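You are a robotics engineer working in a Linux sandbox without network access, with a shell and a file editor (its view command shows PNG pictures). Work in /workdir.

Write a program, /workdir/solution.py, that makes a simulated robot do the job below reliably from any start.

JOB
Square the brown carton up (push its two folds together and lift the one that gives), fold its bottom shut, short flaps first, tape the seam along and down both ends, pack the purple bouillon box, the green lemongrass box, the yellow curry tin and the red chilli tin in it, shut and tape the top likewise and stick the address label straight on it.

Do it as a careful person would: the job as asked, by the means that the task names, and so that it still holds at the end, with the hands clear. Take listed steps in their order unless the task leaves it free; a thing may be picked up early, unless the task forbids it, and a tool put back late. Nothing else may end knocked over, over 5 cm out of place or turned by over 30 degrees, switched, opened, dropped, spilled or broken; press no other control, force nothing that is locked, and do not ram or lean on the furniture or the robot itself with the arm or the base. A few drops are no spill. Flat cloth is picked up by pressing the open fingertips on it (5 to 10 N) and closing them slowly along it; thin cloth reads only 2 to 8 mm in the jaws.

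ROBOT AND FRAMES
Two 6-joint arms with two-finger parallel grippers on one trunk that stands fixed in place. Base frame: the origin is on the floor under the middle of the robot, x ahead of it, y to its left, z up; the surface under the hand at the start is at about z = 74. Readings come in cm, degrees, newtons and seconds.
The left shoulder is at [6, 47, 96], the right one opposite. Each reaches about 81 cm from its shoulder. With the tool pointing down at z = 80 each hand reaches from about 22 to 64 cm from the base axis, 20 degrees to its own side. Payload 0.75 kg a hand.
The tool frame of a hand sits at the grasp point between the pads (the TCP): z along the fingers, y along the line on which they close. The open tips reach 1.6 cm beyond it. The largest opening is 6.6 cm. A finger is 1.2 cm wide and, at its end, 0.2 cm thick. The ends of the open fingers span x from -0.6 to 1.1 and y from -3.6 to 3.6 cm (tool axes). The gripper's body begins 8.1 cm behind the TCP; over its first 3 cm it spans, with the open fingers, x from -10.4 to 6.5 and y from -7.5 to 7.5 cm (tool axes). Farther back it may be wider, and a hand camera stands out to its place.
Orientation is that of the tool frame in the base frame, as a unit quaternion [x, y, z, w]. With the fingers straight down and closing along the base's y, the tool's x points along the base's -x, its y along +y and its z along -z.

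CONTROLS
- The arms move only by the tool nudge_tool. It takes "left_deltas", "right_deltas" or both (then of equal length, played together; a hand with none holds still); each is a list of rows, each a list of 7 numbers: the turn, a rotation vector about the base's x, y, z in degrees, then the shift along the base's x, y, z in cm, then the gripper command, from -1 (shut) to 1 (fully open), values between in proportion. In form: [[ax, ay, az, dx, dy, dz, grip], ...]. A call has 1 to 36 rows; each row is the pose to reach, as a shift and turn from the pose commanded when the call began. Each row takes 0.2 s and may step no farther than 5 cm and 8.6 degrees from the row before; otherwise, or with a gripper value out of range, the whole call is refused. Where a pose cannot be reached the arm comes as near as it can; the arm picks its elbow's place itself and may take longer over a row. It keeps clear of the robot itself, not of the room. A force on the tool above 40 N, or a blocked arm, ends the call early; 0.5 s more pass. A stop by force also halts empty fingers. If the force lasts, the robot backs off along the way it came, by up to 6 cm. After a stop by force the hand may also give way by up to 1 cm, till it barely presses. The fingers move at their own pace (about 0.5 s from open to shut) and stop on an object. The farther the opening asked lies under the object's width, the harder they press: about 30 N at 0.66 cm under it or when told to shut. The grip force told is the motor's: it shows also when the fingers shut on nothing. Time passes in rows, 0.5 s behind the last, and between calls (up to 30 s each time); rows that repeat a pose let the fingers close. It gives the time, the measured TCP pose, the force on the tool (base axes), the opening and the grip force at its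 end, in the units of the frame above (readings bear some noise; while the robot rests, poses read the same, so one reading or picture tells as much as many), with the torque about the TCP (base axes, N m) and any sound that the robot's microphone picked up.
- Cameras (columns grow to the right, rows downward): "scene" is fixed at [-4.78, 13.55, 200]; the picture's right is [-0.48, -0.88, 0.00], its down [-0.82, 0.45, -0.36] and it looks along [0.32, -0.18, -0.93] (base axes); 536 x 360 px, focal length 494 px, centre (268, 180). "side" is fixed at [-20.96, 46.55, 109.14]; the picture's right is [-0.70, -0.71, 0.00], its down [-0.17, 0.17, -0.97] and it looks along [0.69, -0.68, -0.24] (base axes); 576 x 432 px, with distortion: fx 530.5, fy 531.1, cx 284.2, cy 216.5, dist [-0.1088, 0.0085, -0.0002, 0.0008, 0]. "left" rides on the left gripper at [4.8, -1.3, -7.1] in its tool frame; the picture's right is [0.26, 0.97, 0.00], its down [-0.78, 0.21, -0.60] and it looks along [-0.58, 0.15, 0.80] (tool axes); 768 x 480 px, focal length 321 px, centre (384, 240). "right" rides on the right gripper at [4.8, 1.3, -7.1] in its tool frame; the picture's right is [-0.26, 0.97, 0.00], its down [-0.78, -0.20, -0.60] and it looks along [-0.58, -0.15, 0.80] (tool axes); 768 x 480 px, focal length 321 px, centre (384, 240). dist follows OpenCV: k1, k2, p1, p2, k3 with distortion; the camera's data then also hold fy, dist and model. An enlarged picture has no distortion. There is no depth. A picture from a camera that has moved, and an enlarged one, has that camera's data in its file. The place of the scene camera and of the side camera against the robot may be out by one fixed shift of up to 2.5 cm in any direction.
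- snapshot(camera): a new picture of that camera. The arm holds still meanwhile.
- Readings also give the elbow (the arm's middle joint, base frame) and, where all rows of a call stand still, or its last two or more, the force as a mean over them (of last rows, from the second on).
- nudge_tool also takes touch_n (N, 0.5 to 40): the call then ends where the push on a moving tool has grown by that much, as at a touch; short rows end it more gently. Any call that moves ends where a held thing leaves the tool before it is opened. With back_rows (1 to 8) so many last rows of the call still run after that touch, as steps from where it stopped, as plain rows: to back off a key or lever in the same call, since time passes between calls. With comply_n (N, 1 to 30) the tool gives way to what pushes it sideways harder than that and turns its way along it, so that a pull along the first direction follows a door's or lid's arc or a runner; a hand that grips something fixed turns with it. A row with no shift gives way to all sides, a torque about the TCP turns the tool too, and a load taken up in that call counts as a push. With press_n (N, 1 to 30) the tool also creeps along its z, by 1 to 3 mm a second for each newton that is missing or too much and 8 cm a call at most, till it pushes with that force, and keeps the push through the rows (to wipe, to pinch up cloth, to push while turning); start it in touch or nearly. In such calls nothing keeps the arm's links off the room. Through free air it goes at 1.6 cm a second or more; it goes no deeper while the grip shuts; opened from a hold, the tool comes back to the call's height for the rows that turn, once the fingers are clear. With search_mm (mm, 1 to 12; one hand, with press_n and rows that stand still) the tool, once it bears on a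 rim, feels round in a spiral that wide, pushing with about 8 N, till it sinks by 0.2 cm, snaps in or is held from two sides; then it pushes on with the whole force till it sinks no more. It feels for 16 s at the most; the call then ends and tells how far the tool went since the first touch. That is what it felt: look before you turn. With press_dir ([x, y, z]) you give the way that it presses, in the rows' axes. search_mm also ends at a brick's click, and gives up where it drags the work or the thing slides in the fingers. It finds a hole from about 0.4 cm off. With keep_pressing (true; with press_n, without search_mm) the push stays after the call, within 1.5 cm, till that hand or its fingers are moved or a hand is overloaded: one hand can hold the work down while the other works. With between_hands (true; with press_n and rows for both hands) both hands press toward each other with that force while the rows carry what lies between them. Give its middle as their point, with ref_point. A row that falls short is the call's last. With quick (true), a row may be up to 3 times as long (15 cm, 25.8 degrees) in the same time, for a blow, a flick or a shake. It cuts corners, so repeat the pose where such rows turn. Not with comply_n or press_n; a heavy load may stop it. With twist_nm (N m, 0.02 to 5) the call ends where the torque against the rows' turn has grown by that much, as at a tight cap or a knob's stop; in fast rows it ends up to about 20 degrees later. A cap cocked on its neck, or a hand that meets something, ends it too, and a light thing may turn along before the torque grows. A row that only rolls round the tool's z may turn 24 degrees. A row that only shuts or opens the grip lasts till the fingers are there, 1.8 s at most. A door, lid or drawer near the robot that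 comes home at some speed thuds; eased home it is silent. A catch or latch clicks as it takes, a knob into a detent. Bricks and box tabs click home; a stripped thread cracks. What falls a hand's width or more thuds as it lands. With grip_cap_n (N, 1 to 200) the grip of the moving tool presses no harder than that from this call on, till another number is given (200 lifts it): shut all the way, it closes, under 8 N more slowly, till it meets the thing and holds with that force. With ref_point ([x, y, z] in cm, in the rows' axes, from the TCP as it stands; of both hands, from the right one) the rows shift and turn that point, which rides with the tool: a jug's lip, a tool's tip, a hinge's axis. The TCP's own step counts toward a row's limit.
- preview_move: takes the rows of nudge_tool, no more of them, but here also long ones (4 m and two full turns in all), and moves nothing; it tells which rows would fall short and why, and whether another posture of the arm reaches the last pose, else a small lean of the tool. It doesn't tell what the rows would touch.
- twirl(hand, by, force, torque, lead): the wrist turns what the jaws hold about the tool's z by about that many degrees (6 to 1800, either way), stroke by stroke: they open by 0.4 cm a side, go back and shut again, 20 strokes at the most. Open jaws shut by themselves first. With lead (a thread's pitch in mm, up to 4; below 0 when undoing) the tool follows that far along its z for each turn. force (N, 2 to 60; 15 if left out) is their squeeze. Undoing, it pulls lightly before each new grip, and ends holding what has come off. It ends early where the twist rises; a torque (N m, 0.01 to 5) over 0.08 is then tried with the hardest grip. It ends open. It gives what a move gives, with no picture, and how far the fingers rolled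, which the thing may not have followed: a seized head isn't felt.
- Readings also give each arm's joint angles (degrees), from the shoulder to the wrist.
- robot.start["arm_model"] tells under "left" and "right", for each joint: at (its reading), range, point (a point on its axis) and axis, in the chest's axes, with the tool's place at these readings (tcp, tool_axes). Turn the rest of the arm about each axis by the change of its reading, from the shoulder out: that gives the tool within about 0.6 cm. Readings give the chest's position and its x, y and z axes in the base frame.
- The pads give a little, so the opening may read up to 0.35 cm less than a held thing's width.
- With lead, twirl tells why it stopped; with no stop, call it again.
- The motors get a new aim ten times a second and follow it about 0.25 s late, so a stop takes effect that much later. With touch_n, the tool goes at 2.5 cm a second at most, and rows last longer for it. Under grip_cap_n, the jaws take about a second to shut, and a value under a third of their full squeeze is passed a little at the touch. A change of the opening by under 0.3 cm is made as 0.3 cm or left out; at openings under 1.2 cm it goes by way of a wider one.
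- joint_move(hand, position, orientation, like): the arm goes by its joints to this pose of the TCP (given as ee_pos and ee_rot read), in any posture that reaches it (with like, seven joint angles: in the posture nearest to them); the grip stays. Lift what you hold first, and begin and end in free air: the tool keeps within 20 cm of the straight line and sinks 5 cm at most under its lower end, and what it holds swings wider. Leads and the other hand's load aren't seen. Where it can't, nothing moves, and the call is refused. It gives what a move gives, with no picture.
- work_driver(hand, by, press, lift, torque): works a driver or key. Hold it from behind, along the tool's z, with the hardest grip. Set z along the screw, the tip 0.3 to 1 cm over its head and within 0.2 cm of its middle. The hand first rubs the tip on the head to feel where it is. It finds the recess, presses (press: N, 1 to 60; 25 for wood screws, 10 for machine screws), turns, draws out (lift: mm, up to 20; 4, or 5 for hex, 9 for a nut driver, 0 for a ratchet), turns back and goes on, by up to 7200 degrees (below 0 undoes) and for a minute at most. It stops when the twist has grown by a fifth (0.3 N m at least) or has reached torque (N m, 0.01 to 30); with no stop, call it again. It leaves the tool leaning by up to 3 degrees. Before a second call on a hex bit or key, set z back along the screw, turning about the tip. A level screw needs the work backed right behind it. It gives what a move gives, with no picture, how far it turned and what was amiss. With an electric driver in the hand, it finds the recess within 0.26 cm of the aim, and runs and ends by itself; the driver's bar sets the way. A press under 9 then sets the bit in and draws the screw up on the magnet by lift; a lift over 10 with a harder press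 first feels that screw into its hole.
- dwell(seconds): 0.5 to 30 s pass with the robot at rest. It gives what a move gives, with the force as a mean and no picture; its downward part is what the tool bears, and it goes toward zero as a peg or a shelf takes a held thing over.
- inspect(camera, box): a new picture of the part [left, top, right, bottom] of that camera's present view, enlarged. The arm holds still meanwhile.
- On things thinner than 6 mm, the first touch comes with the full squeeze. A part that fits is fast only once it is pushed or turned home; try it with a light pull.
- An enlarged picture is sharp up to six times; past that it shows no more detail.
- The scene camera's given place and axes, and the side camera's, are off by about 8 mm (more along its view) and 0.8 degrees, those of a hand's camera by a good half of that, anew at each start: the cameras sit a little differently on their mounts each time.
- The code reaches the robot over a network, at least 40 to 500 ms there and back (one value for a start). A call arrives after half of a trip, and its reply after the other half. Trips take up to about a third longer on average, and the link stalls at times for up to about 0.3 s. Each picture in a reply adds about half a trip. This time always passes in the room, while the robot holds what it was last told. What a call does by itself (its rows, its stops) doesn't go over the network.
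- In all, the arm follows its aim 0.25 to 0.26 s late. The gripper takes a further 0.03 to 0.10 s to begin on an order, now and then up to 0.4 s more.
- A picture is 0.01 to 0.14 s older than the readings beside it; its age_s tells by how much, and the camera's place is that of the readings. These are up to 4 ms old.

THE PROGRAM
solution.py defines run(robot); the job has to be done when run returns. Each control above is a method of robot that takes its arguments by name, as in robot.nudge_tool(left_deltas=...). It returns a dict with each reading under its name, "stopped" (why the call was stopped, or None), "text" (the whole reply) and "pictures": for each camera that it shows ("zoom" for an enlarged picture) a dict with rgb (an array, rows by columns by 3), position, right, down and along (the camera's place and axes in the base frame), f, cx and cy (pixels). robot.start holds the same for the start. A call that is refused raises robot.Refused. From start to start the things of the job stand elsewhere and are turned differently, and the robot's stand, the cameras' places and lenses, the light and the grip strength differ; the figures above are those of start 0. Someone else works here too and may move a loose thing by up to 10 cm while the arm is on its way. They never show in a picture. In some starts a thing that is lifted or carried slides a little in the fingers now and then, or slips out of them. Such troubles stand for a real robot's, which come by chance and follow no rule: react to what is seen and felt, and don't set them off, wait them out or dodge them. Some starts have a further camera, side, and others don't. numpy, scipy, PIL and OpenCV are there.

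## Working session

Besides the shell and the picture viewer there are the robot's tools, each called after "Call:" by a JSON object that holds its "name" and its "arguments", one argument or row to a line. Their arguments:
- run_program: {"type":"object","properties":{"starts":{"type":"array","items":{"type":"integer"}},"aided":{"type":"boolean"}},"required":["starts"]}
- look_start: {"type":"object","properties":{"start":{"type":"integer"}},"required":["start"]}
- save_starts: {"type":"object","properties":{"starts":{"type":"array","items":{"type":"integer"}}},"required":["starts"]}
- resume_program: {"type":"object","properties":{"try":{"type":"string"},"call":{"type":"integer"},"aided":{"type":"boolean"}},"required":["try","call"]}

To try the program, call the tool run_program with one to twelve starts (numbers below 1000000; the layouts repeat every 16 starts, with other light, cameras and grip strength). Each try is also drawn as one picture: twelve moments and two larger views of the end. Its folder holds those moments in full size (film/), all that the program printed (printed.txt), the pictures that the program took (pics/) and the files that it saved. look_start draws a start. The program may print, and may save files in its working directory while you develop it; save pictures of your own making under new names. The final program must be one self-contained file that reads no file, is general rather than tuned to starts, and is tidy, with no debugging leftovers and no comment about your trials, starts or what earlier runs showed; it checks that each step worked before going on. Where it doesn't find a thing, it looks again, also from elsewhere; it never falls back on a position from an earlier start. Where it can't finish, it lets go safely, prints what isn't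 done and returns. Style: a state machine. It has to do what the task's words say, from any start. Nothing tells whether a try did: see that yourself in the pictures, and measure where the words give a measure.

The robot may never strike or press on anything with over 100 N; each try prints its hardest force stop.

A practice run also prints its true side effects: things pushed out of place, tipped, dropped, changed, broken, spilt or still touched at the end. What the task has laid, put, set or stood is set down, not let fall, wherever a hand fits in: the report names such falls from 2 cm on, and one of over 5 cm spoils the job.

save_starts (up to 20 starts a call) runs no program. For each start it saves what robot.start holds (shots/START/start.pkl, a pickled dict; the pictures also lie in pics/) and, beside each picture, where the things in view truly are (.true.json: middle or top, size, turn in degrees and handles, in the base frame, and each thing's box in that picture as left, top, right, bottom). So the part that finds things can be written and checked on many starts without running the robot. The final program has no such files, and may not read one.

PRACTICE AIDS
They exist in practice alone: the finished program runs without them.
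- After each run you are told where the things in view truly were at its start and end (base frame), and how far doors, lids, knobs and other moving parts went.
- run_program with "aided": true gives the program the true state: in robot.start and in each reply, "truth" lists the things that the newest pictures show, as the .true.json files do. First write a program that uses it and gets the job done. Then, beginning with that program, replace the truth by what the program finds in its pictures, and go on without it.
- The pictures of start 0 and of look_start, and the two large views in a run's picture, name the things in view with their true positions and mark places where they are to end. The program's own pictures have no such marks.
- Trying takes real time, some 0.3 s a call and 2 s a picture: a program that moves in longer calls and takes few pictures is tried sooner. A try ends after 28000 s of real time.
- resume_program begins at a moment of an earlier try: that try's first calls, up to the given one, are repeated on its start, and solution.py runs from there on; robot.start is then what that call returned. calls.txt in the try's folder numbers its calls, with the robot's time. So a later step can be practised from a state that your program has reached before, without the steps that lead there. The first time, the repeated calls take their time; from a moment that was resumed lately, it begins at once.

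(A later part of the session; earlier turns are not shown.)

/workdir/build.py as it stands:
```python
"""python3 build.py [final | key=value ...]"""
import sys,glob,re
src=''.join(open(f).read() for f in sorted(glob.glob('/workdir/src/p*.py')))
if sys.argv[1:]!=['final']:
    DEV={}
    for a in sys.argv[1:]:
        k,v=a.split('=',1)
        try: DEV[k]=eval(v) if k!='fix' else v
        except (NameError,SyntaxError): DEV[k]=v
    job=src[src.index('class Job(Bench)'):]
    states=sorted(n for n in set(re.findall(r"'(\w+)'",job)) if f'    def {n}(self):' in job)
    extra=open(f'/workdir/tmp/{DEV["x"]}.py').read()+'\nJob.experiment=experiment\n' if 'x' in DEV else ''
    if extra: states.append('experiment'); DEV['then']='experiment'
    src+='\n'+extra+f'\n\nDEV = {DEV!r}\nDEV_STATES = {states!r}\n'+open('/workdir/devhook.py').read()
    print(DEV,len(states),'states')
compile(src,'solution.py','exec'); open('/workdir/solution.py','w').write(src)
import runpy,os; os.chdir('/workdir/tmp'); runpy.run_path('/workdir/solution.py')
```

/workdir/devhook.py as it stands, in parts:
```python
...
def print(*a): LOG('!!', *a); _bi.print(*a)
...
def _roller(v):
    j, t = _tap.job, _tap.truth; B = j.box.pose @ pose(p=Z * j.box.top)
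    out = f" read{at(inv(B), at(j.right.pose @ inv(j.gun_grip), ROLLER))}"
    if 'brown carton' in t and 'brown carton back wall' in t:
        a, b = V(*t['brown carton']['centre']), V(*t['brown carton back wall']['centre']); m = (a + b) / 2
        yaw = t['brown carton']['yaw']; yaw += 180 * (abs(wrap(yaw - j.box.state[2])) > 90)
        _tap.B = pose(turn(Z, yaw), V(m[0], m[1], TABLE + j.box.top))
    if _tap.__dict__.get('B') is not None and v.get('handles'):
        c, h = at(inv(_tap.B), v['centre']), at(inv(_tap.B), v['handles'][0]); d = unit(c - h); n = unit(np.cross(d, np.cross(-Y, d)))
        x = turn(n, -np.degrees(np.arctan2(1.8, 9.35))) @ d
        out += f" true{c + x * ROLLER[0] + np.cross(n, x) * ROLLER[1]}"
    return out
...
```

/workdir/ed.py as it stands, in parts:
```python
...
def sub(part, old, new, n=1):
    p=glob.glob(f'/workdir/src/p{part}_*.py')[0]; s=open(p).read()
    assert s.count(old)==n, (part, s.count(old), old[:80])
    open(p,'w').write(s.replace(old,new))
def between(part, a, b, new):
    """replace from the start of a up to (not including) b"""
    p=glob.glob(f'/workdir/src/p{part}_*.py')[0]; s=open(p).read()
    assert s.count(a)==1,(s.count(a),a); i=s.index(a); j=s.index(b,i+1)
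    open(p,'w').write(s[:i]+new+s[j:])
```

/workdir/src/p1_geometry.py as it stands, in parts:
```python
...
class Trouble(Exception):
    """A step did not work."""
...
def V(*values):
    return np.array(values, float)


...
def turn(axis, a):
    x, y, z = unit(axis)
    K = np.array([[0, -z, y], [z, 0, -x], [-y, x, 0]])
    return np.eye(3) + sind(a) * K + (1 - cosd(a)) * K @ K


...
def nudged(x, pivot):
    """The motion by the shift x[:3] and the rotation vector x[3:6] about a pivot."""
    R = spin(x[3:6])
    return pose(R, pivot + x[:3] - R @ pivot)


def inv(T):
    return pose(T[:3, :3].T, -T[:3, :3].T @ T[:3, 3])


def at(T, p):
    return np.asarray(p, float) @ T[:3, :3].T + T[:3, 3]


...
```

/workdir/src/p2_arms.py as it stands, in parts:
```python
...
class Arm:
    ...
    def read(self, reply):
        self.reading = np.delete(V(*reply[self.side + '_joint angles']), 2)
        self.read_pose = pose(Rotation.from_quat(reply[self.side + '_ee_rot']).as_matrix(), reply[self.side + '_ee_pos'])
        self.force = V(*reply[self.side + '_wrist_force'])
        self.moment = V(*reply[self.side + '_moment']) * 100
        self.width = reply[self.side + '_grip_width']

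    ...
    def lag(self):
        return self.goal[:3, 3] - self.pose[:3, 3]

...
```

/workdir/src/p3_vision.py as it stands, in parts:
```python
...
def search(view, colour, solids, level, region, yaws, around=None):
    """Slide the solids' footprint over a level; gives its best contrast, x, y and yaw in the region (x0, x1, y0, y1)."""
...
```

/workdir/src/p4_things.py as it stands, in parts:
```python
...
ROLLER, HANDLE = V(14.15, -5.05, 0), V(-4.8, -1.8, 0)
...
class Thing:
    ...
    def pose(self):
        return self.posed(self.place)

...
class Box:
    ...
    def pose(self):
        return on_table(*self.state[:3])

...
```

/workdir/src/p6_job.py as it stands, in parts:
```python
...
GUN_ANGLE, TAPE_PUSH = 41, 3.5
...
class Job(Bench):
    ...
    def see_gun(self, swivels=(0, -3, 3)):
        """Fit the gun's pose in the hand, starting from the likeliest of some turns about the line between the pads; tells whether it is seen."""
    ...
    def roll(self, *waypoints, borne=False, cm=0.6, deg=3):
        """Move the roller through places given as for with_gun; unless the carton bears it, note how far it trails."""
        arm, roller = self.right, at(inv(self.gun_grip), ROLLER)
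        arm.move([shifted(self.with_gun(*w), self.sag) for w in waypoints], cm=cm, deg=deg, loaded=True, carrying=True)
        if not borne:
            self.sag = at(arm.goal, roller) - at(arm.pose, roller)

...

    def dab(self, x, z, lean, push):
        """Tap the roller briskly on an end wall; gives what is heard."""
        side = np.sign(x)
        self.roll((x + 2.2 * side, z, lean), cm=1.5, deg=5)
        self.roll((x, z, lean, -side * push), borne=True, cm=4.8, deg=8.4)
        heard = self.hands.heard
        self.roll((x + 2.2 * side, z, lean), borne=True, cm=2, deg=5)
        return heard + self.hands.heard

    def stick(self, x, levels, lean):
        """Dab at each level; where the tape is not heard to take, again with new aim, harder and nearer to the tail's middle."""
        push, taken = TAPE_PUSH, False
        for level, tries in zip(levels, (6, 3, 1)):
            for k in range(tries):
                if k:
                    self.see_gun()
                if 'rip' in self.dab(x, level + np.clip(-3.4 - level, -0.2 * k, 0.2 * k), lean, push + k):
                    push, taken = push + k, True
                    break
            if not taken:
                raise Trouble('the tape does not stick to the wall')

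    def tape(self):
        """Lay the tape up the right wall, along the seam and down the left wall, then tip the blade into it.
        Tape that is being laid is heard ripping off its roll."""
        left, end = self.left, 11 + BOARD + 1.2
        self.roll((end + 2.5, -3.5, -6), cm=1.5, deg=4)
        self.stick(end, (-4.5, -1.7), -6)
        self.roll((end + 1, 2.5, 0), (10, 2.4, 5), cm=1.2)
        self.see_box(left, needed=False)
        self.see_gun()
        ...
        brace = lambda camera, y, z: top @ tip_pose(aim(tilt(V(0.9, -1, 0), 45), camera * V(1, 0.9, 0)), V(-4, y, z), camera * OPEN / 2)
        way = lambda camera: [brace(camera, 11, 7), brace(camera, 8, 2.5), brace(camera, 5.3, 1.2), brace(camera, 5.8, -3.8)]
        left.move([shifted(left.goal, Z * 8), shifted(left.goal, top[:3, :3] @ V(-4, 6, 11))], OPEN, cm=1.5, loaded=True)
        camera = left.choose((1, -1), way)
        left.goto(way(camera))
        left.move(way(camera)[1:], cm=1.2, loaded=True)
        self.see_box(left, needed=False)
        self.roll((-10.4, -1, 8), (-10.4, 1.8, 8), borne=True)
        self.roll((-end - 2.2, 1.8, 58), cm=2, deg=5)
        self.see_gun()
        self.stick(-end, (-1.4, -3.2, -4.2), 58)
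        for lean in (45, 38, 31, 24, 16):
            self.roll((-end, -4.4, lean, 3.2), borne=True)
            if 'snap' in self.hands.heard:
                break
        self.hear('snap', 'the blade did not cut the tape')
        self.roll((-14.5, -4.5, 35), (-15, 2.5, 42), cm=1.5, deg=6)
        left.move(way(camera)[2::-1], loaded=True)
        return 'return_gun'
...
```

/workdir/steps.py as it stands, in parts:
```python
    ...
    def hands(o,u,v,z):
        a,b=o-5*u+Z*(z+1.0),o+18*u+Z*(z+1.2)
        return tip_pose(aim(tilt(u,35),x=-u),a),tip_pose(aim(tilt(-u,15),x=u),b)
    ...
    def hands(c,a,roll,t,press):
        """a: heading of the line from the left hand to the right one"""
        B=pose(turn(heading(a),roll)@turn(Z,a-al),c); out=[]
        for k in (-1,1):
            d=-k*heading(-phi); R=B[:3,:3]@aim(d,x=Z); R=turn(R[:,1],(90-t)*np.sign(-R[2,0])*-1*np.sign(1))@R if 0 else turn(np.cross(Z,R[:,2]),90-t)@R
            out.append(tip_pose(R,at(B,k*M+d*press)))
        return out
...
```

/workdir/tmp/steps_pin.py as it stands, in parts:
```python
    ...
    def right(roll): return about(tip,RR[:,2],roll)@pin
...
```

```bash
cd /workdir && cat ed.py && python3 - <<'EOF'
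from ed import *
between(6,"    def dab(self, x, z, lean, push):","    def tape(self):",'''    def dab(self, x, z, lean, push):
        """Tap the roller briskly on an end wall; tells whether it met the wall and whether tape came off the roll."""
        side = np.sign(x)
        self.roll((x + 2.2 * side, z, lean), cm=1.5, deg=5)
        self.roll((x, z, lean, -side * push), borne=True, cm=4.8, deg=8.4)
        met, heard = -side * self.right.lag @ self.box.pose[:3, 0] > 0.55, self.hands.heard
        self.roll((x + 2.2 * side, z, lean), borne=True, cm=2, deg=5)
        return met, 'rip' in heard + self.hands.heard

    def stick(self, x, levels, lean):
        """Dab at each level. Where the tape does not take, dab again: lower if the roller went over the rim, else harder
        and for another swivel of the gun, which is measured at the right wall and tried out at the left one."""
        push, lower, taken = TAPE_PUSH, 0.0, False
        for level, swivels in zip(levels, ((0, 0, 4, -8, 12, -16), (0, 0, 0), (0,))):
            for k, swivel in enumerate(swivels):
                if k and x > 0:
                    self.see_gun()
                else:
                    self.gun_grip = self.gun_grip @ pose(turn(Y, swivel))
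                harder = min(k, 2)
                met, took = self.dab(x, level - lower + np.clip(-3.4 - level, -0.2 * harder, 0.2 * harder), lean, push + harder)
                if took:
                    push, taken = push + harder, True
                    break
                lower += 0.6 * (not met and not taken and x < 0)
            if not taken:
                raise Trouble('the tape does not stick to the wall')

''')
sub(6,'''        self.roll((-end - 2.2, 1.8, 58), cm=2, deg=5)
        self.see_gun()
        self.stick(-end, (-1.4, -3.2, -4.2), 58)''','''        self.roll((-end - 2.2, 1.8, 58), cm=2, deg=5)
        self.stick(-end, (-1.7, -3.3, -4.2), 58)''')
EOF
python3 - <<'EOF'
s=open('/workdir/devhook.py').read()
s=s.replace('''out = f" read{at(inv(B), at(j.right.pose @ inv(j.gun_grip), ROLLER))}"''','''out = f" read{at(inv(B), at(j.right.pose @ inv(j.gun_grip), ROLLER))} G{_tap.last.get('right_grip_force')}"''')
open('/workdir/devhook.py','w').write(s)
EOF
grep -n '^== \(tape\|hang_gun\)' runs/116_start{67,76,78}/log.txt | head -20; python3 build.py stop=return_gun troubles=0 "probe=('tape',)" src=116_start68 call=232 state=tape
```

```text
"""from ed import *: sub(part, old, new)"""
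import glob
def sub(part, old, new, n=1):
    p=glob.glob(f'/workdir/src/p{part}_*.py')[0]; s=open(p).read()
    assert s.count(old)==n, (part, s.count(old), old[:80])
    open(p,'w').write(s.replace(old,new))
def between(part, a, b, new):
    """replace from the start of a up to (not including) b"""
    p=glob.glob(f'/workdir/src/p{part}_*.py')[0]; s=open(p).read()
    assert s.count(a)==1,(s.count(a),a); i=s.index(a); j=s.index(b,i+1)
    open(p,'w').write(s[:i]+new+s[j:])
runs/116_start67/log.txt:335:== hang_gun at call 242 t 326 cpu 19
runs/116_start67/log.txt:351:== tape at call 252 t 336 cpu 19
runs/116_start67/log.txt:896:== hang_gun at call 673 t 889 cpu 59
runs/116_start67/log.txt:912:== tape at call 683 t 899 cpu 59
runs/116_start67/log.txt:1034:== hang_gun at call 783 t 1034 cpu 62
runs/116_start67/log.txt:1050:== tape at call 793 t 1043 cpu 63
runs/116_start76/log.txt:343:== hang_gun at call 250 t 376 cpu 15
runs/116_start76/log.txt:359:== tape at call 260 t 387 cpu 15
runs/116_start76/log.txt:841:== hang_gun at call 631 t 954 cpu 41
runs/116_start76/log.txt:850:== tape at call 635 t 958 cpu 41
runs/116_start78/log.txt:324:== hang_gun at call 229 t 315 cpu 15
runs/116_start78/log.txt:333:== tape at call 233 t 318 cpu 15
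runs/116_start78/log.txt:443:== hang_gun at call 321 t 445 cpu 18
runs/116_start78/log.txt:452:== tape at call 325 t 448 cpu 18
runs/116_start78/log.txt:563:== hang_gun at call 414 t 576 cpu 21
runs/116_start78/log.txt:572:== tape at call 418 t 579 cpu 21
runs/116_start78/log.txt:676:== hang_gun at call 501 t 702 cpu 24
runs/116_start78/log.txt:685:== tape at call 505 t 706 cpu 24
runs/116_start78/log.txt:790:== hang_gun at call 589 t 831 cpu 27
runs/116_start78/log.txt:799:== tape at call 593 t 835 cpu 27
{'stop': 'return_gun', 'troubles': 0, 'probe': ('tape',), 'src': '116_start68', 'call': 232, 'state': 'tape'} 19 states
```

Call:
{"name": "resume_program", "arguments": {
  "try": "116_start68",
  "call": 232,
  "aided": true
}}

```text
start 68: the program ran to its end; ended at 376 s after 59 calls; force stops 0; side effects: kit gun is still touched; picture: runs/117_start68/film.png
truly, at the start (base frame, cm): brown carton middle [38.2, -7.2, 74.2], turned -80.0 degrees; purple bouillon box middle [37.1, 15.9, 75.6], turned -93.0 degrees; brown carton inside top [33.8, -8.0, 81.8], turned -80.0 degrees; green lemongrass box middle [35.2, 26.6, 75.7], turned -9.0 degrees; yellow curry tin middle [47.3, 11.6, 75.9], turned 154.0 degrees; red chilli tin middle [47.1, 21.9, 75.8], turned 43.0 degrees; address label middle [57.5, 16.6, 81.5], turned -80.0 degrees; brown carton left wall middle [37.5, -3.8, 74.8], turned to 2.0 degrees (shut 90.0, open 0.0); brown carton left bottom flap middle [29.2, -5.3, 74.8], turned to 0.0 degrees (shut 90.0, open 0.0); brown carton front bottom flap middle [29.4, -8.8, 74.2], turned to 0.0 degrees (shut 90.0, open 0.0); blue toothpick holder middle [31.2, 38.5, 76.9], turned -90.0 degrees; brown carton left top flap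 middle [45.9, -2.3, 74.8], turned to 0.0 degrees (shut 90.0, open 0.0); brown carton back bottom flap middle [32.1, -23.6, 75.1], turned to 0.0 degrees (shut 90.0, open 0.0); label feeder middle [60.1, 17.0, 77.7], turned -80.0 degrees; brown carton front top flap middle [46.9, -5.7, 74.2], turned to 0.0 degrees (shut 90.0, open 0.0); black pepper shaker middle [38.4, 41.5, 76.8], turned -90.0 degrees
truly, at the end (base frame, cm): brown carton middle [36.4, -19.8, 86.6], turned -40.0 degrees; purple bouillon box middle [37.1, 15.9, 75.6], turned -93.0 degrees; brown carton inside top [41.3, -13.9, 91.1], turned -40.0 degrees; green lemongrass box middle [35.2, 26.6, 75.7], turned -9.0 degrees; yellow curry tin middle [47.3, 11.6, 75.9], turned 154.0 degrees; red chilli tin middle [47.1, 21.9, 75.8], turned 43.0 degrees; address label middle [57.5, 16.6, 81.5], turned -80.0 degrees; red tape gun middle [25.1, -0.9, 108.0], turned -46.0 degrees; brown carton back bottom flap middle [44.3, -11.4, 91.7], turned to 90.4 degrees (shut 90.0, open 0.0); brown carton back wall middle [46.7, -8.4, 86.6], turned to 92.6 degrees (shut 90.0, open 0.0); brown carton left bottom flap middle [35.8, -9.5, 91.2], turned to 91.3 degrees (shut 90.0, open 0.0); brown carton left wall middle [33.0, -7.0, 86.6], turned to 87.4 degrees (shut 90.0, open 0.0); brown carton front bottom flap middle [38.9, -16.9, 91.7], turned to 90.3 degrees (shut 90.0, open 0.0); brown carton right bottom flap middle [47.4, -18.7, 91.0], turned to 95.6 degrees (shut 90.0, open 0.0); brown carton back top flap middle [46.7, -8.5, 77.8], turned to 1.8 degrees (shut 90.0, open 0.0); brown carton left top flap middle [33.0, -7.0, 78.2], turned to -0.0 degrees (shut 90.0, open 0.0)
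truly, parts that move: brown carton left wall turns from 90 (shut) to 0 (open) degrees: 2 at the start, 2 to 135 on the way, 87.4 at the end; brown carton left bottom flap turns from 90 (shut) to 0 (open) degrees: 0 at the start, 0 to 153.6 on the way, 91.3 at the end; brown carton front bottom flap turns from 90 (shut) to 0 (open) degrees: 0 at the start, 0 to 90.4 on the way, 90.3 at the end; brown carton left top flap turns from 90 (shut) to 0 (open) degrees: 0 at the start, 0 to 0 on the way, -0 at the end; brown carton back bottom flap turns from 90 (shut) to 0 (open) degrees: 0 at the start, -29.2 to 90.5 on the way, 90.4 at the end; brown carton front top flap turns from 90 (shut) to 0 (open) degrees: 0 at the start, -0.7 to 10.5 on the way, 1.7 at the end; brown carton back wall turns from 90 (shut) to 0 (open) degrees: 178 at the start, 45 to 178 on the way, 92.6 at the end; brown carton right bottom flap turns from 90 (shut) to 0 (open) degrees: -0 at the start, -0.1 to 157.5 on the way, 95.6 at the end
```

```bash
cd /workdir && cat > tw.sh <<'EOF'
#!/bin/bash
# tape probe summary: one line per move
grep -v 'inspe\|snaps\|    fit' runs/$1/log.txt | python3 -c "
import sys,re
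last=''
for l in sys.stdin:
    if ' nudge R' in l:
        m=re.search(r'^(\d+).*?(tape|hang_gun):(\d+) nudge.*lag(\[[^\]]*\]).*?w([\d.]+)',l); h=re.search(r'heard: (.*)',l)
        last=f'{m.group(1)} L{m.group(3)[-2:]} lag{m.group(4)} w{m.group(5)} {h.group(1) if h else \"\"}' if m else ''
    elif 'read[' in l and last: print(last, re.sub(r' +',' ',l[l.index('read['):].strip())); last=''
    elif l[:2] in('!!','=='): print(l.strip())
" | tail -${2:-40}
EOF
chmod +x tw.sh; ./tw.sh 117_start68
```

```text
== tape at call 232 t 0 cpu 1
233 L71 lag[0.1 0.2 0.9] w2.17  read[15. -0.4 -3.4] G31.7 true[14.8 -0.2 -3.4]
235 L72 lag[0 0.2 0.9] w2.17  read[14.7 0. -4.4] G32.4 true[14.3 0. -4.4]
237 L72 lag[-0.9 1.8 1.3] w2.17 rip read[12.2 -0.2 -4.8] G32.2 true[12.4 -0.1 -5. ]
239 L72 lag[-0.1 0.3 0.9] w2.17  read[14.6 0.2 -4.5] G31.9 true[15. 0.2 -4.7]
241 L72 lag[-0.1 0.2 0.9] w2.17  read[14.6 0.3 -1.7] G32.3 true[14.9 0.1 -1.8]
243 L72 lag[-0.8 1.6 1.3] w2.19 rip read[11.9 -0.3 -1.9] G32.8 true[12.5 -0.5 -2.1]
245 L72 lag[-0 0.4 0.9] w2.19  read[14.6 -0.2 -1.6] G32.0 true[15.4 -0.2 -1.9]
247 L73 lag[-0.1 0.1 1.3] w2.19  read[ 9.7 -0.1 2. ] G32.3 true[10.3 -0. 1.9]
253 L76 lag[-0.2 0.5 -0.8] w2.17 rip, rip, rip read[1.9 0.6 1. ] G32.5 true[1.2 0. 1.1]
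262 L86 lag[-0.1 0 0.8] w2.17 rip, rip, rip read[-10.3 0.1 2.2] G32.3 true[-10.7 -0.4 2.3]
264 L87 lag[0.3 -0.1 1.1] w2.17  read[-14.8 0.1 1.9] G32.4 true[-15.1 -0.5 1.4]
266 L88 lag[0.2 0 1.1] w2.17  read[-14.1 -0.1 -1. ] G32.3 true[-14.3 -0.7 -1.4]
268 L88 lag[1.6 -0.5 1.4] w2.19 rip read[-11.9 0.5 -1.2] G32.6 true[-12.9 -0.7 -2.1]
270 L88 lag[0.3 -0.1 0.9] w2.19  read[-14.6 0.3 -1.2] G32.3 true[-15.6 -1. -2.2]
272 L88 lag[0.3 0 0.9] w2.19  read[-14.4 0.2 -2.7] G32.3 true[-15.4 -1.1 -3.6]
274 L88 lag[1.2 -0.3 1.6] w2.20 rip read[-11.5 0.2 -3.3] G33.1 true[-12.9 -1. -4.5]
276 L88 lag[0.3 -0 1 ] w2.20  read[-14.5 0.1 -3.1] G33.0 true[-15.8 -1.1 -4.2]
278 L88 lag[0.3 -0 0.9] w2.20  read[-14.5 -0. -3.8] G33.4 true[-15.8 -1.1 -5. ]
280 L88 lag[1.1 -0.2 1.7] w2.20  read[-11.3 0.2 -4.2] G33.0 true[-12.8 -1. -5.4]
282 L88 lag[0.3 -0.1 0.9] w2.20  read[-14.6 0.2 -3.9] G33.1 true[-16.1 -1. -5.1]
284 L90 lag[1.1 -0.4 1.3] w2.20  read[-11.1 0.3 -3.9] G32.9 true[-12.8 -0.9 -4.9]
286 L90 lag[1.1 -0.4 1.1] w2.20 snap read[-11.1 0.3 -4. ] G33.1 true[-13.1 -1. -4.8]
288 L94 lag[0.2 -0.1 0.9] w2.20  read[-15. -0.1 2.6] G32.9 true[-16.8 -1.1 1.7]
== return_gun at call 290 t 376 cpu 2
```

```bash
cd /workdir && python3 build.py stop=return_gun troubles=0 "probe=('tape',)" src=105_start51 call=615 state=hang_gun "fix=job.box.known={0,1,2,3};job.box.flaps[:]=90"
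```

```text
{'stop': 'return_gun', 'troubles': 0, 'probe': ('tape',), 'src': '105_start51', 'call': 615, 'state': 'hang_gun', 'fix': 'job.box.known={0,1,2,3};job.box.flaps[:]=90'} 19 states
```

Call:
{"name": "resume_program", "arguments": {
  "try": "105_start51",
  "call": 615,
  "aided": true
}}

```text
start 51: the program ran to its end; ended at 1309 s after 76 calls; force stops 0; side effects: kit carton front top is still touched; kit gun is still touched; picture: runs/118_start51/film.png
truly, at the start (base frame, cm): brown carton middle [37.2, -6.6, 74.2], turned -88.0 degrees; purple bouillon box middle [46.4, 21.8, 75.6], turned 165.0 degrees; brown carton inside top [32.7, -6.7, 81.8], turned -88.0 degrees; green lemongrass box middle [31.7, 21.8, 75.7], turned -159.0 degrees; yellow curry tin middle [35.4, 10.9, 75.9], turned 41.0 degrees; red chilli tin middle [56.0, -1.8, 75.8], turned 156.0 degrees; address label middle [58.0, 18.8, 81.5], turned -80.0 degrees; blue toothpick holder middle [26.2, 38.5, 76.9], turned -90.0 degrees; black pepper shaker middle [33.4, 41.5, 76.8], turned -90.0 degrees; brown carton left bottom flap middle [28.6, -3.3, 74.8], turned to 0.0 degrees (shut 90.0, open 0.0); brown carton front bottom flap middle [28.3, -6.8, 74.2], turned to 0.0 degrees (shut 90.0, open 0.0); brown carton back bottom flap middle [28.8, -21.8, 75.1], turned to 0.0 degrees (shut 90.0, open 0.0); label feeder middle [60.5, 19.2, 77.7], turned -80.0 degrees; brown carton left wall middle [37.1, -3.0, 74.8], turned to 2.0 degrees (shut 90.0, open 0.0); brown carton back wall middle [37.7, -21.5, 75.1], turned to 178.0 degrees (shut 90.0, open 0.0); small sherry glass middle [26.2, 45.5, 76.8], turned -90.0 degrees
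truly, at the end (base frame, cm): brown carton middle [48.1, -9.4, 79.2], turned -42.0 degrees; address label middle [58.0, 18.8, 81.5], turned -80.0 degrees; brown carton front top flap middle [45.5, -12.2, 84.3], turned to 90.3 degrees (shut 90.0, open 0.0); brown carton left top flap middle [37.8, -10.2, 83.9], turned to 90.7 degrees (shut 90.0, open 0.0); red tape gun middle [33.8, -7.1, 95.6], turned -64.0 degrees; brown carton left wall middle [34.9, -7.8, 79.2], turned to 87.5 degrees (shut 90.0, open 0.0); brown carton front bottom flap middle [45.5, -12.2, 74.2], turned to 90.0 degrees (shut 90.0, open 0.0); brown carton left bottom flap middle [37.8, -10.2, 74.5], turned to 89.7 degrees (shut 90.0, open 0.0); brown carton back top flap middle [40.8, -18.4, 84.3], turned to 90.2 degrees (shut 90.0, open 0.0); brown carton right top flap middle [48.6, -20.3, 83.7], turned to 92.9 degrees (shut 90.0, open 0.0); brown carton back wall middle [38.3, -21.2, 79.2], turned to 92.5 degrees (shut 90.0, open 0.0); brown carton right wall middle [51.5, -22.8, 79.2], turned to 87.5 degrees (shut 90.0, open 0.0); label feeder middle [60.5, 19.2, 77.7], turned -80.0 degrees; leaflet middle [73.8, -19.8, 87.3], turned -97.0 degrees
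truly, parts that move: brown carton left bottom flap turns from 90 (shut) to 0 (open) degrees: 0 at the start, 0 to 89.7 on the way, 89.7 at the end; brown carton front bottom flap turns from 90 (shut) to 0 (open) degrees: 0 at the start, 0 to 90 on the way, 90 at the end; brown carton back bottom flap turns from 90 (shut) to 0 (open) degrees: 0 at the start, 0 to 90 on the way, 90 at the end; brown carton left wall turns from 90 (shut) to 0 (open) degrees: 2 at the start, 2 to 87.5 on the way, 87.5 at the end; brown carton back wall turns from 90 (shut) to 0 (open) degrees: 178 at the start, 92.5 to 178 on the way, 92.5 at the end; brown carton left top flap turns from 90 (shut) to 0 (open) degrees: 90.7 at the start, 90.7 to 90.7 on the way, 90.7 at the end; brown carton front top flap turns from 90 (shut) to 0 (open) degrees: 90.4 at the start, 90.3 to 90.4 on the way, 90.3 at the end; brown carton back top flap turns from 90 (shut) to 0 (open) degrees: 90.4 at the start, 90.2 to 90.4 on the way, 90.2 at the end
tape the blade did not cut the tape
```

```bash
cd /workdir && ./tw.sh 118_start51
```

```text
== hang_gun at call 615 t 0 cpu 0
== tape at call 619 t 1203 cpu 1
622 L71 lag[0.2 -0 1 ] w2.19  read[15. -0.1 -3.7] G21.1
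624 L72 lag[0.3 -0 0.9] w2.19  read[14.5 -0.1 -4.3] G21.2
626 L72 lag[-0.4 1.3 0.6] w2.21 rip read[11.9 0. -4.1] G21.1
628 L72 lag[0.2 0.2 0.8] w2.19  read[14.8 -0.1 -4.4] G21.0
630 L72 lag[0.1 0.3 0.8] w2.19  read[15. -0.1 -1.7] G21.3
632 L72 lag[-0.3 1.5 0.6] w2.21 rip read[11.6 -0. -1.3] G21.4
634 L72 lag[0.2 0.3 1 ] w2.19  read[14.5 -0. -1.8] G20.4
636 L73 lag[0.2 0.1 0.7] w2.19  read[9.6 0.1 2.6] G21.3
642 L76 lag[-0 0.4 -1.3] w2.19 rip, rip, rip, rip read[1.6 0.9 1. ] G21.5
651 L86 lag[0.3 0.2 0.4] w2.19 rip, rip, rip, rip read[-10.3 0.3 2.1] G20.8
653 L87 lag[0.5 0 1.1] w2.19  read[-14.8 0. 1.4] G21.2
655 L88 lag[0.3 0.2 1 ] w2.19  read[-14.1 -0.1 -1.1] G21.5
657 L88 lag[1.4 -0.3 0.9] w2.27  read[-11.6 0.5 -0.8] G21.5
659 L88 lag[0.4 -0.1 0.9] w2.27  read[-14.7 0.4 -1.2] G21.4
661 L88 lag[0.4 -0 0.8] w2.27  read[-14.6 0.3 -1.3] G20.4
663 L88 lag[1.4 -0.3 1.1] w2.35 rip read[-11.1 0.3 -1.3] G21.4
665 L88 lag[0.3 0.1 0.9] w2.35  read[-14.3 0. -1.6] G20.7
667 L88 lag[0.3 0.2 0.8] w2.35  read[-14.1 -0.1 -2.9] G20.9
669 L88 lag[1 -0.2 1.2] w2.38 rip read[-10.9 0.4 -2.8] G20.9
671 L88 lag[0.4 0 0.9] w2.35  read[-14.6 0.1 -3. ] G21.3
673 L88 lag[0.4 0.1 0.8] w2.35  read[-14.6 -0. -3.8] G21.2
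675 L88 lag[1.1 0.1 0.9] w2.40  read[-10.6 0.2 -3.4] G20.8
677 L88 lag[0.4 0.1 0.9] w2.40  read[-14.4 0.2 -4. ] G21.1
679 L90 lag[0.4 -0 0.7] w2.40  read[-10.2 0.4 -3.2] G21.0
681 L90 lag[0.5 0 0.6] w2.40  read[-10.3 0.5 -3.3] G21.0
683 L90 lag[0.5 -0.1 0.5] w2.40  read[-10.4 0.5 -3.4] G21.1
685 L90 lag[0.7 -0.1 0.4] w2.40  read[-10.5 0.5 -3.4] G20.9
687 L90 lag[1 -0.3 0.3] w2.40  read[-10.8 0.5 -3.5] G21.4
!! tape the blade did not cut the tape
```

```bash
cd /workdir && ./tw.sh 115_start51 24; ./tw.sh 113_start51 22; grep -c 'true\[' runs/1{08,09,10,11,12,13,14,15}_start51/log.txt
```

```text
634 L64 lag[-0.5 1.7 0.7] w2.27 rip read[11.3 -0. -3.9]
636 L64 lag[0.4 0.1 0.8] w2.19  read[14.3 -0.1 -4.2]
638 L64 lag[0.3 0 0.9] w2.19  read[14.2 -0. -1.7]
640 L64 lag[-0.4 1.5 0.6] w2.24 rip read[11.5 0.1 -1.1]
642 L64 lag[0.2 0.2 1 ] w2.19  read[14.9 0. -1.8]
644 L65 lag[0.3 -0.1 0.6] w2.19  read[9.9 0.2 2.6]
650 L68 lag[-0.1 0.4 -1.4] w2.19 rip, rip, rip, rip read[1.9 0.9 1. ]
659 L78 lag[0.3 0.3 -0.1] w2.19 rip, rip, rip, rip read[-10.2 0.1 2.5]
661 L79 lag[0.4 0 1.2] w2.19  read[-14.6 0. 1.2]
665 L81 lag[0.3 0.2 1 ] w2.19  read[-14.1 -0.2 -0.6]
667 L81 lag[1.5 -0.3 1 ] w2.30 rip read[-11.7 0.5 -0.5]
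669 L81 lag[0.3 0 1 ] w2.30  read[-14.6 0.5 -1.1]
671 L81 lag[0.3 0.3 0.8] w2.30  read[-14.4 0.1 -2.6]
673 L81 lag[1.1 -0.2 1.1] w2.32 rip read[-11.5 0.4 -2.8]
675 L81 lag[0.5 0 1 ] w2.32  read[-14.8 0.2 -3. ]
677 L81 lag[0.4 0.2 0.9] w2.32  read[-14.6 0. -3.8]
679 L81 lag[1.1 0 1 ] w2.35 snap, rip read[-11.3 0.3 -3.6]
681 L81 lag[0.4 0.2 0.9] w2.35  read[-14.5 0.1 -3.8]
683 L83 lag[1 -0.2 0.6] w2.35  read[-10.9 0.5 -3.2]
685 L83 lag[0.9 -0.3 0.6] w2.35 snap read[-11. 0.5 -3.3]
687 L87 lag[0.1 -0.1 1 ] w2.35  read[-14.9 0.3 2.6]
== return_gun at call 689 t 1307 cpu 2
== check_tape at call 698 t 1337 cpu 2
== stick_label at call 711 t 1359 cpu 3
624 L58 lag[0.3 -0.1 0.9] w2.19  read[14.5 -0. -4.4]
626 L58 lag[-0.5 1.5 0.5] w2.24 rip read[11.5 0.1 -3.9]
628 L58 lag[0.3 0.1 0.8] w2.19  read[14.7 -0.2 -4.4]
630 L58 lag[0.2 0.2 0.7] w2.19  read[14.9 -0.1 -1.4]
632 L58 lag[-0.4 1.6 0.6] w2.27 rip read[11.2 0. -1.2]
634 L58 lag[0.4 0.2 0.9] w2.19  read[14.3 -0.2 -1.7]
636 L59 lag[0.3 0.1 0.7] w2.19  read[9.6 0.1 2.5]
642 L62 lag[0 0.4 -1.3] w2.19 rip, rip, rip, rip read[1.8 0.9 1. ]
651 L72 lag[0.2 0.2 0.2] w2.19 rip, rip, rip, rip read[-10. 0.2 2.2]
653 L73 lag[0.5 0 1.1] w2.19  read[-14.7 0.1 1.3]
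657 L75 lag[0.4 0.1 1 ] w2.19  read[-14.1 -0.2 -0.9]
659 L75 lag[1.8 -0.5 1 ] w2.35 rip read[-11.5 0.7 -0.8]
661 L75 lag[0.3 -0 1 ] w2.32  read[-14.5 0.4 -1.2]
663 L75 lag[0.4 0.2 1 ] w2.32  read[-14.4 0. -4.1]
665 L75 lag[1.3 -0.2 1.1] w2.40 snap, rip read[-11.2 0.7 -3.8]
667 L75 lag[0.3 0.1 0.9] w2.40  read[-14.4 0.3 -4.1]
669 L77 lag[0.9 -0.2 0.7] w2.40  read[-10.8 0.7 -3.3]
671 L77 lag[1 -0.2 0.6] w2.40 snap read[-10.8 0.7 -3.3]
673 L81 lag[0.4 0.1 1.1] w2.40  read[-15. -0. 2.5]
== return_gun at call 675 t 1291 cpu 2
== check_tape at call 684 t 1321 cpu 2
!! check_tape the tape does not cover the seam and both ends
runs/108_start51/log.txt:0
runs/109_start51/log.txt:0
runs/110_start51/log.txt:0
runs/111_start51/log.txt:0
runs/112_start51/log.txt:0
runs/113_start51/log.txt:0
runs/114_start51/log.txt:0
runs/115_start51/log.txt:0
```

```bash
cd /workdir && python3 - <<'EOF'
s=open('/workdir/devhook.py').read()
s=s.replace('''    if _tap.__dict__.get('B') is not None and v.get('handles'):''','''    else: _tap.B = B
    if not v.get('handles'): out += f" centre{at(inv(_tap.B), v['centre'])} model{at(inv(B), at(j.right.pose @ inv(j.gun_grip), 0 * X))}"
    if v.get('handles'):''')
s=s.replace('''        out += f" true{c + x * ROLLER[0] + np.cross(n, x) * ROLLER[1]}"''','''        G = inv(B) @ j.right.pose @ inv(j.gun_grip)
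        out += f" true{c + x * ROLLER[0] + np.cross(n, x) * ROLLER[1]} lean {np.degrees(np.arctan2(x[0], -x[2])):.0f} read {np.degrees(np.arctan2(G[0, 0], -G[2, 0])):.0f}"''')
open('/workdir/devhook.py','w').write(s)
EOF
python3 build.py stop=return_gun troubles=0 "probe=('tape',)" src=105_start51 call=615 state=hang_gun "fix=job.box.known={0,1,2,3};job.box.flaps[:]=90" shots=0
```

```text
{'stop': 'return_gun', 'troubles': 0, 'probe': ('tape',), 'src': '105_start51', 'call': 615, 'state': 'hang_gun', 'fix': 'job.box.known={0,1,2,3};job.box.flaps[:]=90', 'shots': 0} 19 states
```

Call:
{"name": "resume_program", "arguments": {
  "try": "105_start51",
  "call": 615,
  "aided": true
}}

```text
start 51: the program ran to its end; ended at 1309 s after 75 calls; force stops 0; side effects: kit gun is still touched; picture: runs/119_start51/film.png
truly, at the start (base frame, cm): brown carton middle [37.2, -6.6, 74.2], turned -88.0 degrees; purple bouillon box middle [46.4, 21.8, 75.6], turned 165.0 degrees; brown carton inside top [32.7, -6.7, 81.8], turned -88.0 degrees; green lemongrass box middle [31.7, 21.8, 75.7], turned -159.0 degrees; yellow curry tin middle [35.4, 10.9, 75.9], turned 41.0 degrees; red chilli tin middle [56.0, -1.8, 75.8], turned 156.0 degrees; address label middle [58.0, 18.8, 81.5], turned -80.0 degrees; blue toothpick holder middle [26.2, 38.5, 76.9], turned -90.0 degrees; black pepper shaker middle [33.4, 41.5, 76.8], turned -90.0 degrees; brown carton left bottom flap middle [28.6, -3.3, 74.8], turned to 0.0 degrees (shut 90.0, open 0.0); brown carton front bottom flap middle [28.3, -6.8, 74.2], turned to 0.0 degrees (shut 90.0, open 0.0); brown carton back bottom flap middle [28.8, -21.8, 75.1], turned to 0.0 degrees (shut 90.0, open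 0.0); label feeder middle [60.5, 19.2, 77.7], turned -80.0 degrees; brown carton left wall middle [37.1, -3.0, 74.8], turned to 2.0 degrees (shut 90.0, open 0.0); brown carton back wall middle [37.7, -21.5, 75.1], turned to 178.0 degrees (shut 90.0, open 0.0); small sherry glass middle [26.2, 45.5, 76.8], turned -90.0 degrees
truly, at the end (base frame, cm): brown carton middle [47.7, -9.0, 79.2], turned -42.0 degrees; address label middle [58.0, 18.8, 81.5], turned -80.0 degrees; red tape gun middle [27.0, -0.4, 100.0], turned -49.0 degrees; brown carton front top flap middle [45.2, -11.8, 84.3], turned to 90.3 degrees (shut 90.0, open 0.0); brown carton left top flap middle [37.4, -9.8, 83.9], turned to 90.3 degrees (shut 90.0, open 0.0); brown carton left wall middle [34.5, -7.4, 79.2], turned to 87.5 degrees (shut 90.0, open 0.0); brown carton back top flap middle [40.4, -17.9, 84.3], turned to 90.3 degrees (shut 90.0, open 0.0); brown carton front bottom flap middle [45.2, -11.8, 74.2], turned to 90.0 degrees (shut 90.0, open 0.0); brown carton right top flap middle [48.1, -20.0, 83.7], turned to 92.9 degrees (shut 90.0, open 0.0); brown carton left bottom flap middle [37.4, -9.8, 74.5], turned to 89.7 degrees (shut 90.0, open 0.0); label feeder middle [60.5, 19.2, 77.7], turned -80.0 degrees; leaflet middle [73.8, -19.8, 87.3], turned -97.0 degrees; blue toothpick holder middle [26.2, 38.5, 76.9], turned -90.0 degrees
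truly, parts that move: brown carton left bottom flap turns from 90 (shut) to 0 (open) degrees: 0 at the start, 0 to 89.7 on the way, 89.7 at the end; brown carton front bottom flap turns from 90 (shut) to 0 (open) degrees: 0 at the start, 0 to 90 on the way, 90 at the end; brown carton back bottom flap turns from 90 (shut) to 0 (open) degrees: 0 at the start, 0 to 90 on the way, 90 at the end; brown carton left wall turns from 90 (shut) to 0 (open) degrees: 2 at the start, 2 to 87.5 on the way, 87.5 at the end; brown carton back wall turns from 90 (shut) to 0 (open) degrees: 178 at the start, 92.5 to 178 on the way, 92.5 at the end; brown carton left top flap turns from 90 (shut) to 0 (open) degrees: 90.7 at the start, 90.3 to 90.7 on the way, 90.3 at the end; brown carton front top flap turns from 90 (shut) to 0 (open) degrees: 90.4 at the start, 90.3 to 90.4 on the way, 90.3 at the end; brown carton back top flap turns from 90 (shut) to 0 (open) degrees: 90.4 at the start, 90.3 to 90.4 on the way, 90.3 at the end
```

```bash
cd /workdir && ./tw.sh 119_start51 26
```

```text
626 L72 lag[-0.4 1.5 0.5] w2.19  read[12. -0.2 -4.1] G21.1 true[12.2 0.2 -4.2] lean -5 read -8
628 L72 lag[0.2 0.3 0.8] w2.19  read[14.6 0. -4.5] G21.0 true[14.5 0.2 -4.5] lean -5 read -7
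632 L72 lag[0.2 0.2 0.9] w2.19  read[14.9 0. -4.4] G21.3 true[14.4 0.6 -4.2] lean -5 read -7
634 L72 lag[-0.5 1.7 0.7] w2.27 rip read[11.2 0.1 -3.9] G21.4 true[12.1 0.7 -4. ] lean -4 read -9
636 L72 lag[0.3 0.2 0.9] w2.19  read[14.2 0.1 -4.2] G20.4 true[13.7 0.6 -4.1] lean -6 read -7
638 L72 lag[0.2 0.3 0.8] w2.19  read[14.5 -0.1 -1.6] G21.3 true[14. 0.3 -1.4] lean -5 read -7
640 L72 lag[-0.5 1.6 0.6] w2.27 rip read[11.2 0.3 -1.2] G20.9 true[12.1 0.6 -1.5] lean -3 read -9
642 L72 lag[0.2 0.3 1 ] w2.19  read[14.5 0.1 -1.8] G20.9 true[13.9 0.6 -1.9] lean -6 read -7
644 L73 lag[0.3 -0.1 0.6] w2.19  read[9.5 0.1 2.6] G20.5 true[8.8 0.7 2.6] lean 5 read 4
650 L76 lag[-0.1 0.5 -1.5] w2.19 rip, rip, rip read[2. 0.9 1. ] G21.0 true[1.3 0.3 0.9] lean 6 read 5
659 L86 lag[0.3 0.2 -0 ] w2.19 rip, rip, rip, rip read[-10.1 0.2 2.4] G20.9 true[-10.6 -0.6 2.3] lean 9 read 7
661 L87 lag[0.4 0.1 1.3] w2.19  read[-14.4 0.1 1.1] G21.1 true[-14.9 -0.8 0.5] lean 59 read 58
663 L88 lag[0.4 0.2 1.1] w2.19  read[-14.2 -0.3 -0.9] G21.6 true[-14.5 -1.1 -1.3] lean 60 read 59
665 L88 lag[1.3 -0.2 1 ] w2.27 rip read[-11.5 0.6 -0.8] G21.2 true[-12.9 -0.3 -2.7] lean 56 read 60
667 L88 lag[0.3 0 1 ] w2.27  read[-14.5 0.6 -1.2] G20.4 true[-16.1 -0.3 -3.2] lean 54 read 59
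669 L88 lag[0.4 0.1 0.8] w2.27  read[-14.5 0.1 -2.6] G21.6 true[-16. -0.6 -4.6] lean 54 read 59
671 L88 lag[1 -0.2 1.1] w2.32 rip read[-11.3 0.5 -2.9] G20.9 true[-12.9 -0.3 -5. ] lean 55 read 60
673 L88 lag[0.4 -0 0.9] w2.30  read[-14.6 0.3 -3.1] G20.4 true[-16.1 -0.3 -5. ] lean 54 read 58
675 L88 lag[0.4 0.2 0.9] w2.30  read[-14.3 -0. -3.7] G20.4 true[-15.9 -0.6 -5.8] lean 54 read 59
677 L88 lag[1 0.1 1 ] w2.32 snap, rip read[-11.1 0.3 -3.6] G21.2 true[-12.8 -0.7 -5.8] lean 55 read 60
679 L88 lag[0.5 0.2 0.9] w2.32  read[-14.5 0.1 -3.9] G20.9 true[-16.3 -0.8 -6. ] lean 53 read 58
681 L90 lag[0.7 -0.2 0.7] w2.32  read[-10.8 0.6 -3.4] G21.3 true[-12.7 -0.2 -5. ] lean 44 read 48
683 L90 lag[0.7 -0.2 0.6] w2.32  read[-10.8 0.7 -3.5] G20.9 true[-13. -0.3 -4.9] lean 36 read 41
685 L90 lag[0.8 -0.2 0.5] w2.32 snap read[-10.9 0.5 -3.5] G20.6 true[-13.2 -0.3 -4.6] lean 29 read 34
687 L94 lag[0.4 -0.1 1 ] w2.32  read[-15.1 0.1 2.4] G21.1 true[-17.4 -0.7 0.8] lean 37 read 42
== return_gun at call 689 t 1308 cpu 2
```

```bash
cd /workdir && python3 - <<'EOF'
from ed import *
between(6,"    def dab(self, x, z, lean, push):","    def stick(self, x, levels, lean):",'''    def dab(self, x, z, lean, push):
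        """Tap the roller briskly on an end wall; tells whether it met the wall and whether tape came off the roll.
        As far as the push has pried the jaws apart, the gun has turned in them."""
        arm, side = self.right, np.sign(x)
        self.roll((x + 2.2 * side, z, lean), cm=1.5, deg=5)
        width = arm.width
        self.roll((x, z, lean, -side * push), borne=True, cm=4.8, deg=8.4)
        met, heard = -side * arm.lag @ self.box.pose[:3, 0] > 0.55, self.hands.heard
        self.roll((x + 2.2 * side, z, lean), borne=True, cm=2, deg=5)
        self.gun_grip = nudged(V(0, 0, 0, 0, 0, -side * 40 * (arm.width - width)), HANDLE) @ self.gun_grip
        return met, 'rip' in heard + self.hands.heard

''')
sub(6,'''        self.stick(-end, (-1.7, -3.3, -4.2), 58)
        for lean in (45, 38, 31, 24, 16):
            self.roll((-end, -4.4, lean, 3.2), borne=True)''','''        self.stick(-end, (-1.6, -3.0, -3.9), 58)
        for z, lean, push in ((-4.2, 45, 3.2), (-4.2, 38, 3.2), (-4.0, 31, 3.5), (-3.5, 25, 4.2), (-2.8, 20, 5)):
            self.roll((-end, z, lean, push), borne=True)''')
EOF
grep -n "def nudged" -A4 src/p1_geometry.py; python3 build.py stop=return_gun troubles=0 "probe=('tape',)" src=105_start51 call=615 state=hang_gun "fix=job.box.known={0,1,2,3};job.box.flaps[:]=90" shots=0
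```

```text
100:def nudged(x, pivot):
101-    """The motion by the shift x[:3] and the rotation vector x[3:6] about a pivot."""
102-    R = spin(x[3:6])
103-    return pose(R, pivot + x[:3] - R @ pivot)
104-
{'stop': 'return_gun', 'troubles': 0, 'probe': ('tape',), 'src': '105_start51', 'call': 615, 'state': 'hang_gun', 'fix': 'job.box.known={0,1,2,3};job.box.flaps[:]=90', 'shots': 0} 19 states
```

Call:
{"name": "resume_program", "arguments": {
  "try": "105_start51",
  "call": 615,
  "aided": true
}}

```text
start 51: the program ran to its end; ended at 1331 s after 93 calls; force stops 0; side effects: kit carton front top is still touched; kit gun is still touched; picture: runs/120_start51/film.png
truly, at the start (base frame, cm): brown carton middle [37.2, -6.6, 74.2], turned -88.0 degrees; purple bouillon box middle [46.4, 21.8, 75.6], turned 165.0 degrees; brown carton inside top [32.7, -6.7, 81.8], turned -88.0 degrees; green lemongrass box middle [31.7, 21.8, 75.7], turned -159.0 degrees; yellow curry tin middle [35.4, 10.9, 75.9], turned 41.0 degrees; red chilli tin middle [56.0, -1.8, 75.8], turned 156.0 degrees; address label middle [58.0, 18.8, 81.5], turned -80.0 degrees; blue toothpick holder middle [26.2, 38.5, 76.9], turned -90.0 degrees; black pepper shaker middle [33.4, 41.5, 76.8], turned -90.0 degrees; brown carton left bottom flap middle [28.6, -3.3, 74.8], turned to 0.0 degrees (shut 90.0, open 0.0); brown carton front bottom flap middle [28.3, -6.8, 74.2], turned to 0.0 degrees (shut 90.0, open 0.0); brown carton back bottom flap middle [28.8, -21.8, 75.1], turned to 0.0 degrees (shut 90.0, open 0.0); label feeder middle [60.5, 19.2, 77.7], turned -80.0 degrees; brown carton left wall middle [37.1, -3.0, 74.8], turned to 2.0 degrees (shut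 90.0, open 0.0); brown carton back wall middle [37.7, -21.5, 75.1], turned to 178.0 degrees (shut 90.0, open 0.0); small sherry glass middle [26.2, 45.5, 76.8], turned -90.0 degrees
truly, at the end (base frame, cm): brown carton middle [48.7, -8.7, 79.2], turned -36.0 degrees; address label middle [58.0, 18.8, 81.5], turned -80.0 degrees; brown carton front top flap middle [46.4, -11.8, 84.3], turned to 90.3 degrees (shut 90.0, open 0.0); brown carton left top flap middle [38.5, -10.6, 83.9], turned to 90.6 degrees (shut 90.0, open 0.0); red tape gun middle [30.8, -7.2, 98.9], turned -74.0 degrees; brown carton left wall middle [35.4, -8.5, 79.2], turned to 87.5 degrees (shut 90.0, open 0.0); brown carton front bottom flap middle [46.4, -11.8, 74.2], turned to 90.0 degrees (shut 90.0, open 0.0); brown carton left bottom flap middle [38.5, -10.6, 74.5], turned to 89.7 degrees (shut 90.0, open 0.0); brown carton back top flap middle [42.4, -18.4, 84.3], turned to 90.2 degrees (shut 90.0, open 0.0); brown carton right top flap middle [50.3, -19.5, 83.7], turned to 92.9 degrees (shut 90.0, open 0.0); label feeder middle [60.5, 19.2, 77.7], turned -80.0 degrees; leaflet middle [73.8, -19.8, 87.3], turned -97.0 degrees
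truly, parts that move: brown carton left bottom flap turns from 90 (shut) to 0 (open) degrees: 0 at the start, 0 to 89.7 on the way, 89.7 at the end; brown carton front bottom flap turns from 90 (shut) to 0 (open) degrees: 0 at the start, 0 to 90 on the way, 90 at the end; brown carton back bottom flap turns from 90 (shut) to 0 (open) degrees: 0 at the start, 0 to 90 on the way, 90 at the end; brown carton left wall turns from 90 (shut) to 0 (open) degrees: 2 at the start, 2 to 87.5 on the way, 87.5 at the end; brown carton back wall turns from 90 (shut) to 0 (open) degrees: 178 at the start, 92.5 to 178 on the way, 92.5 at the end; brown carton left top flap turns from 90 (shut) to 0 (open) degrees: 90.7 at the start, 90.6 to 90.7 on the way, 90.6 at the end; brown carton front top flap turns from 90 (shut) to 0 (open) degrees: 90.4 at the start, 90.3 to 90.4 on the way, 90.3 at the end; brown carton back top flap turns from 90 (shut) to 0 (open) degrees: 90.4 at the start, 90.2 to 90.4 on the way, 90.2 at the end
tape the blade did not cut the tape
```

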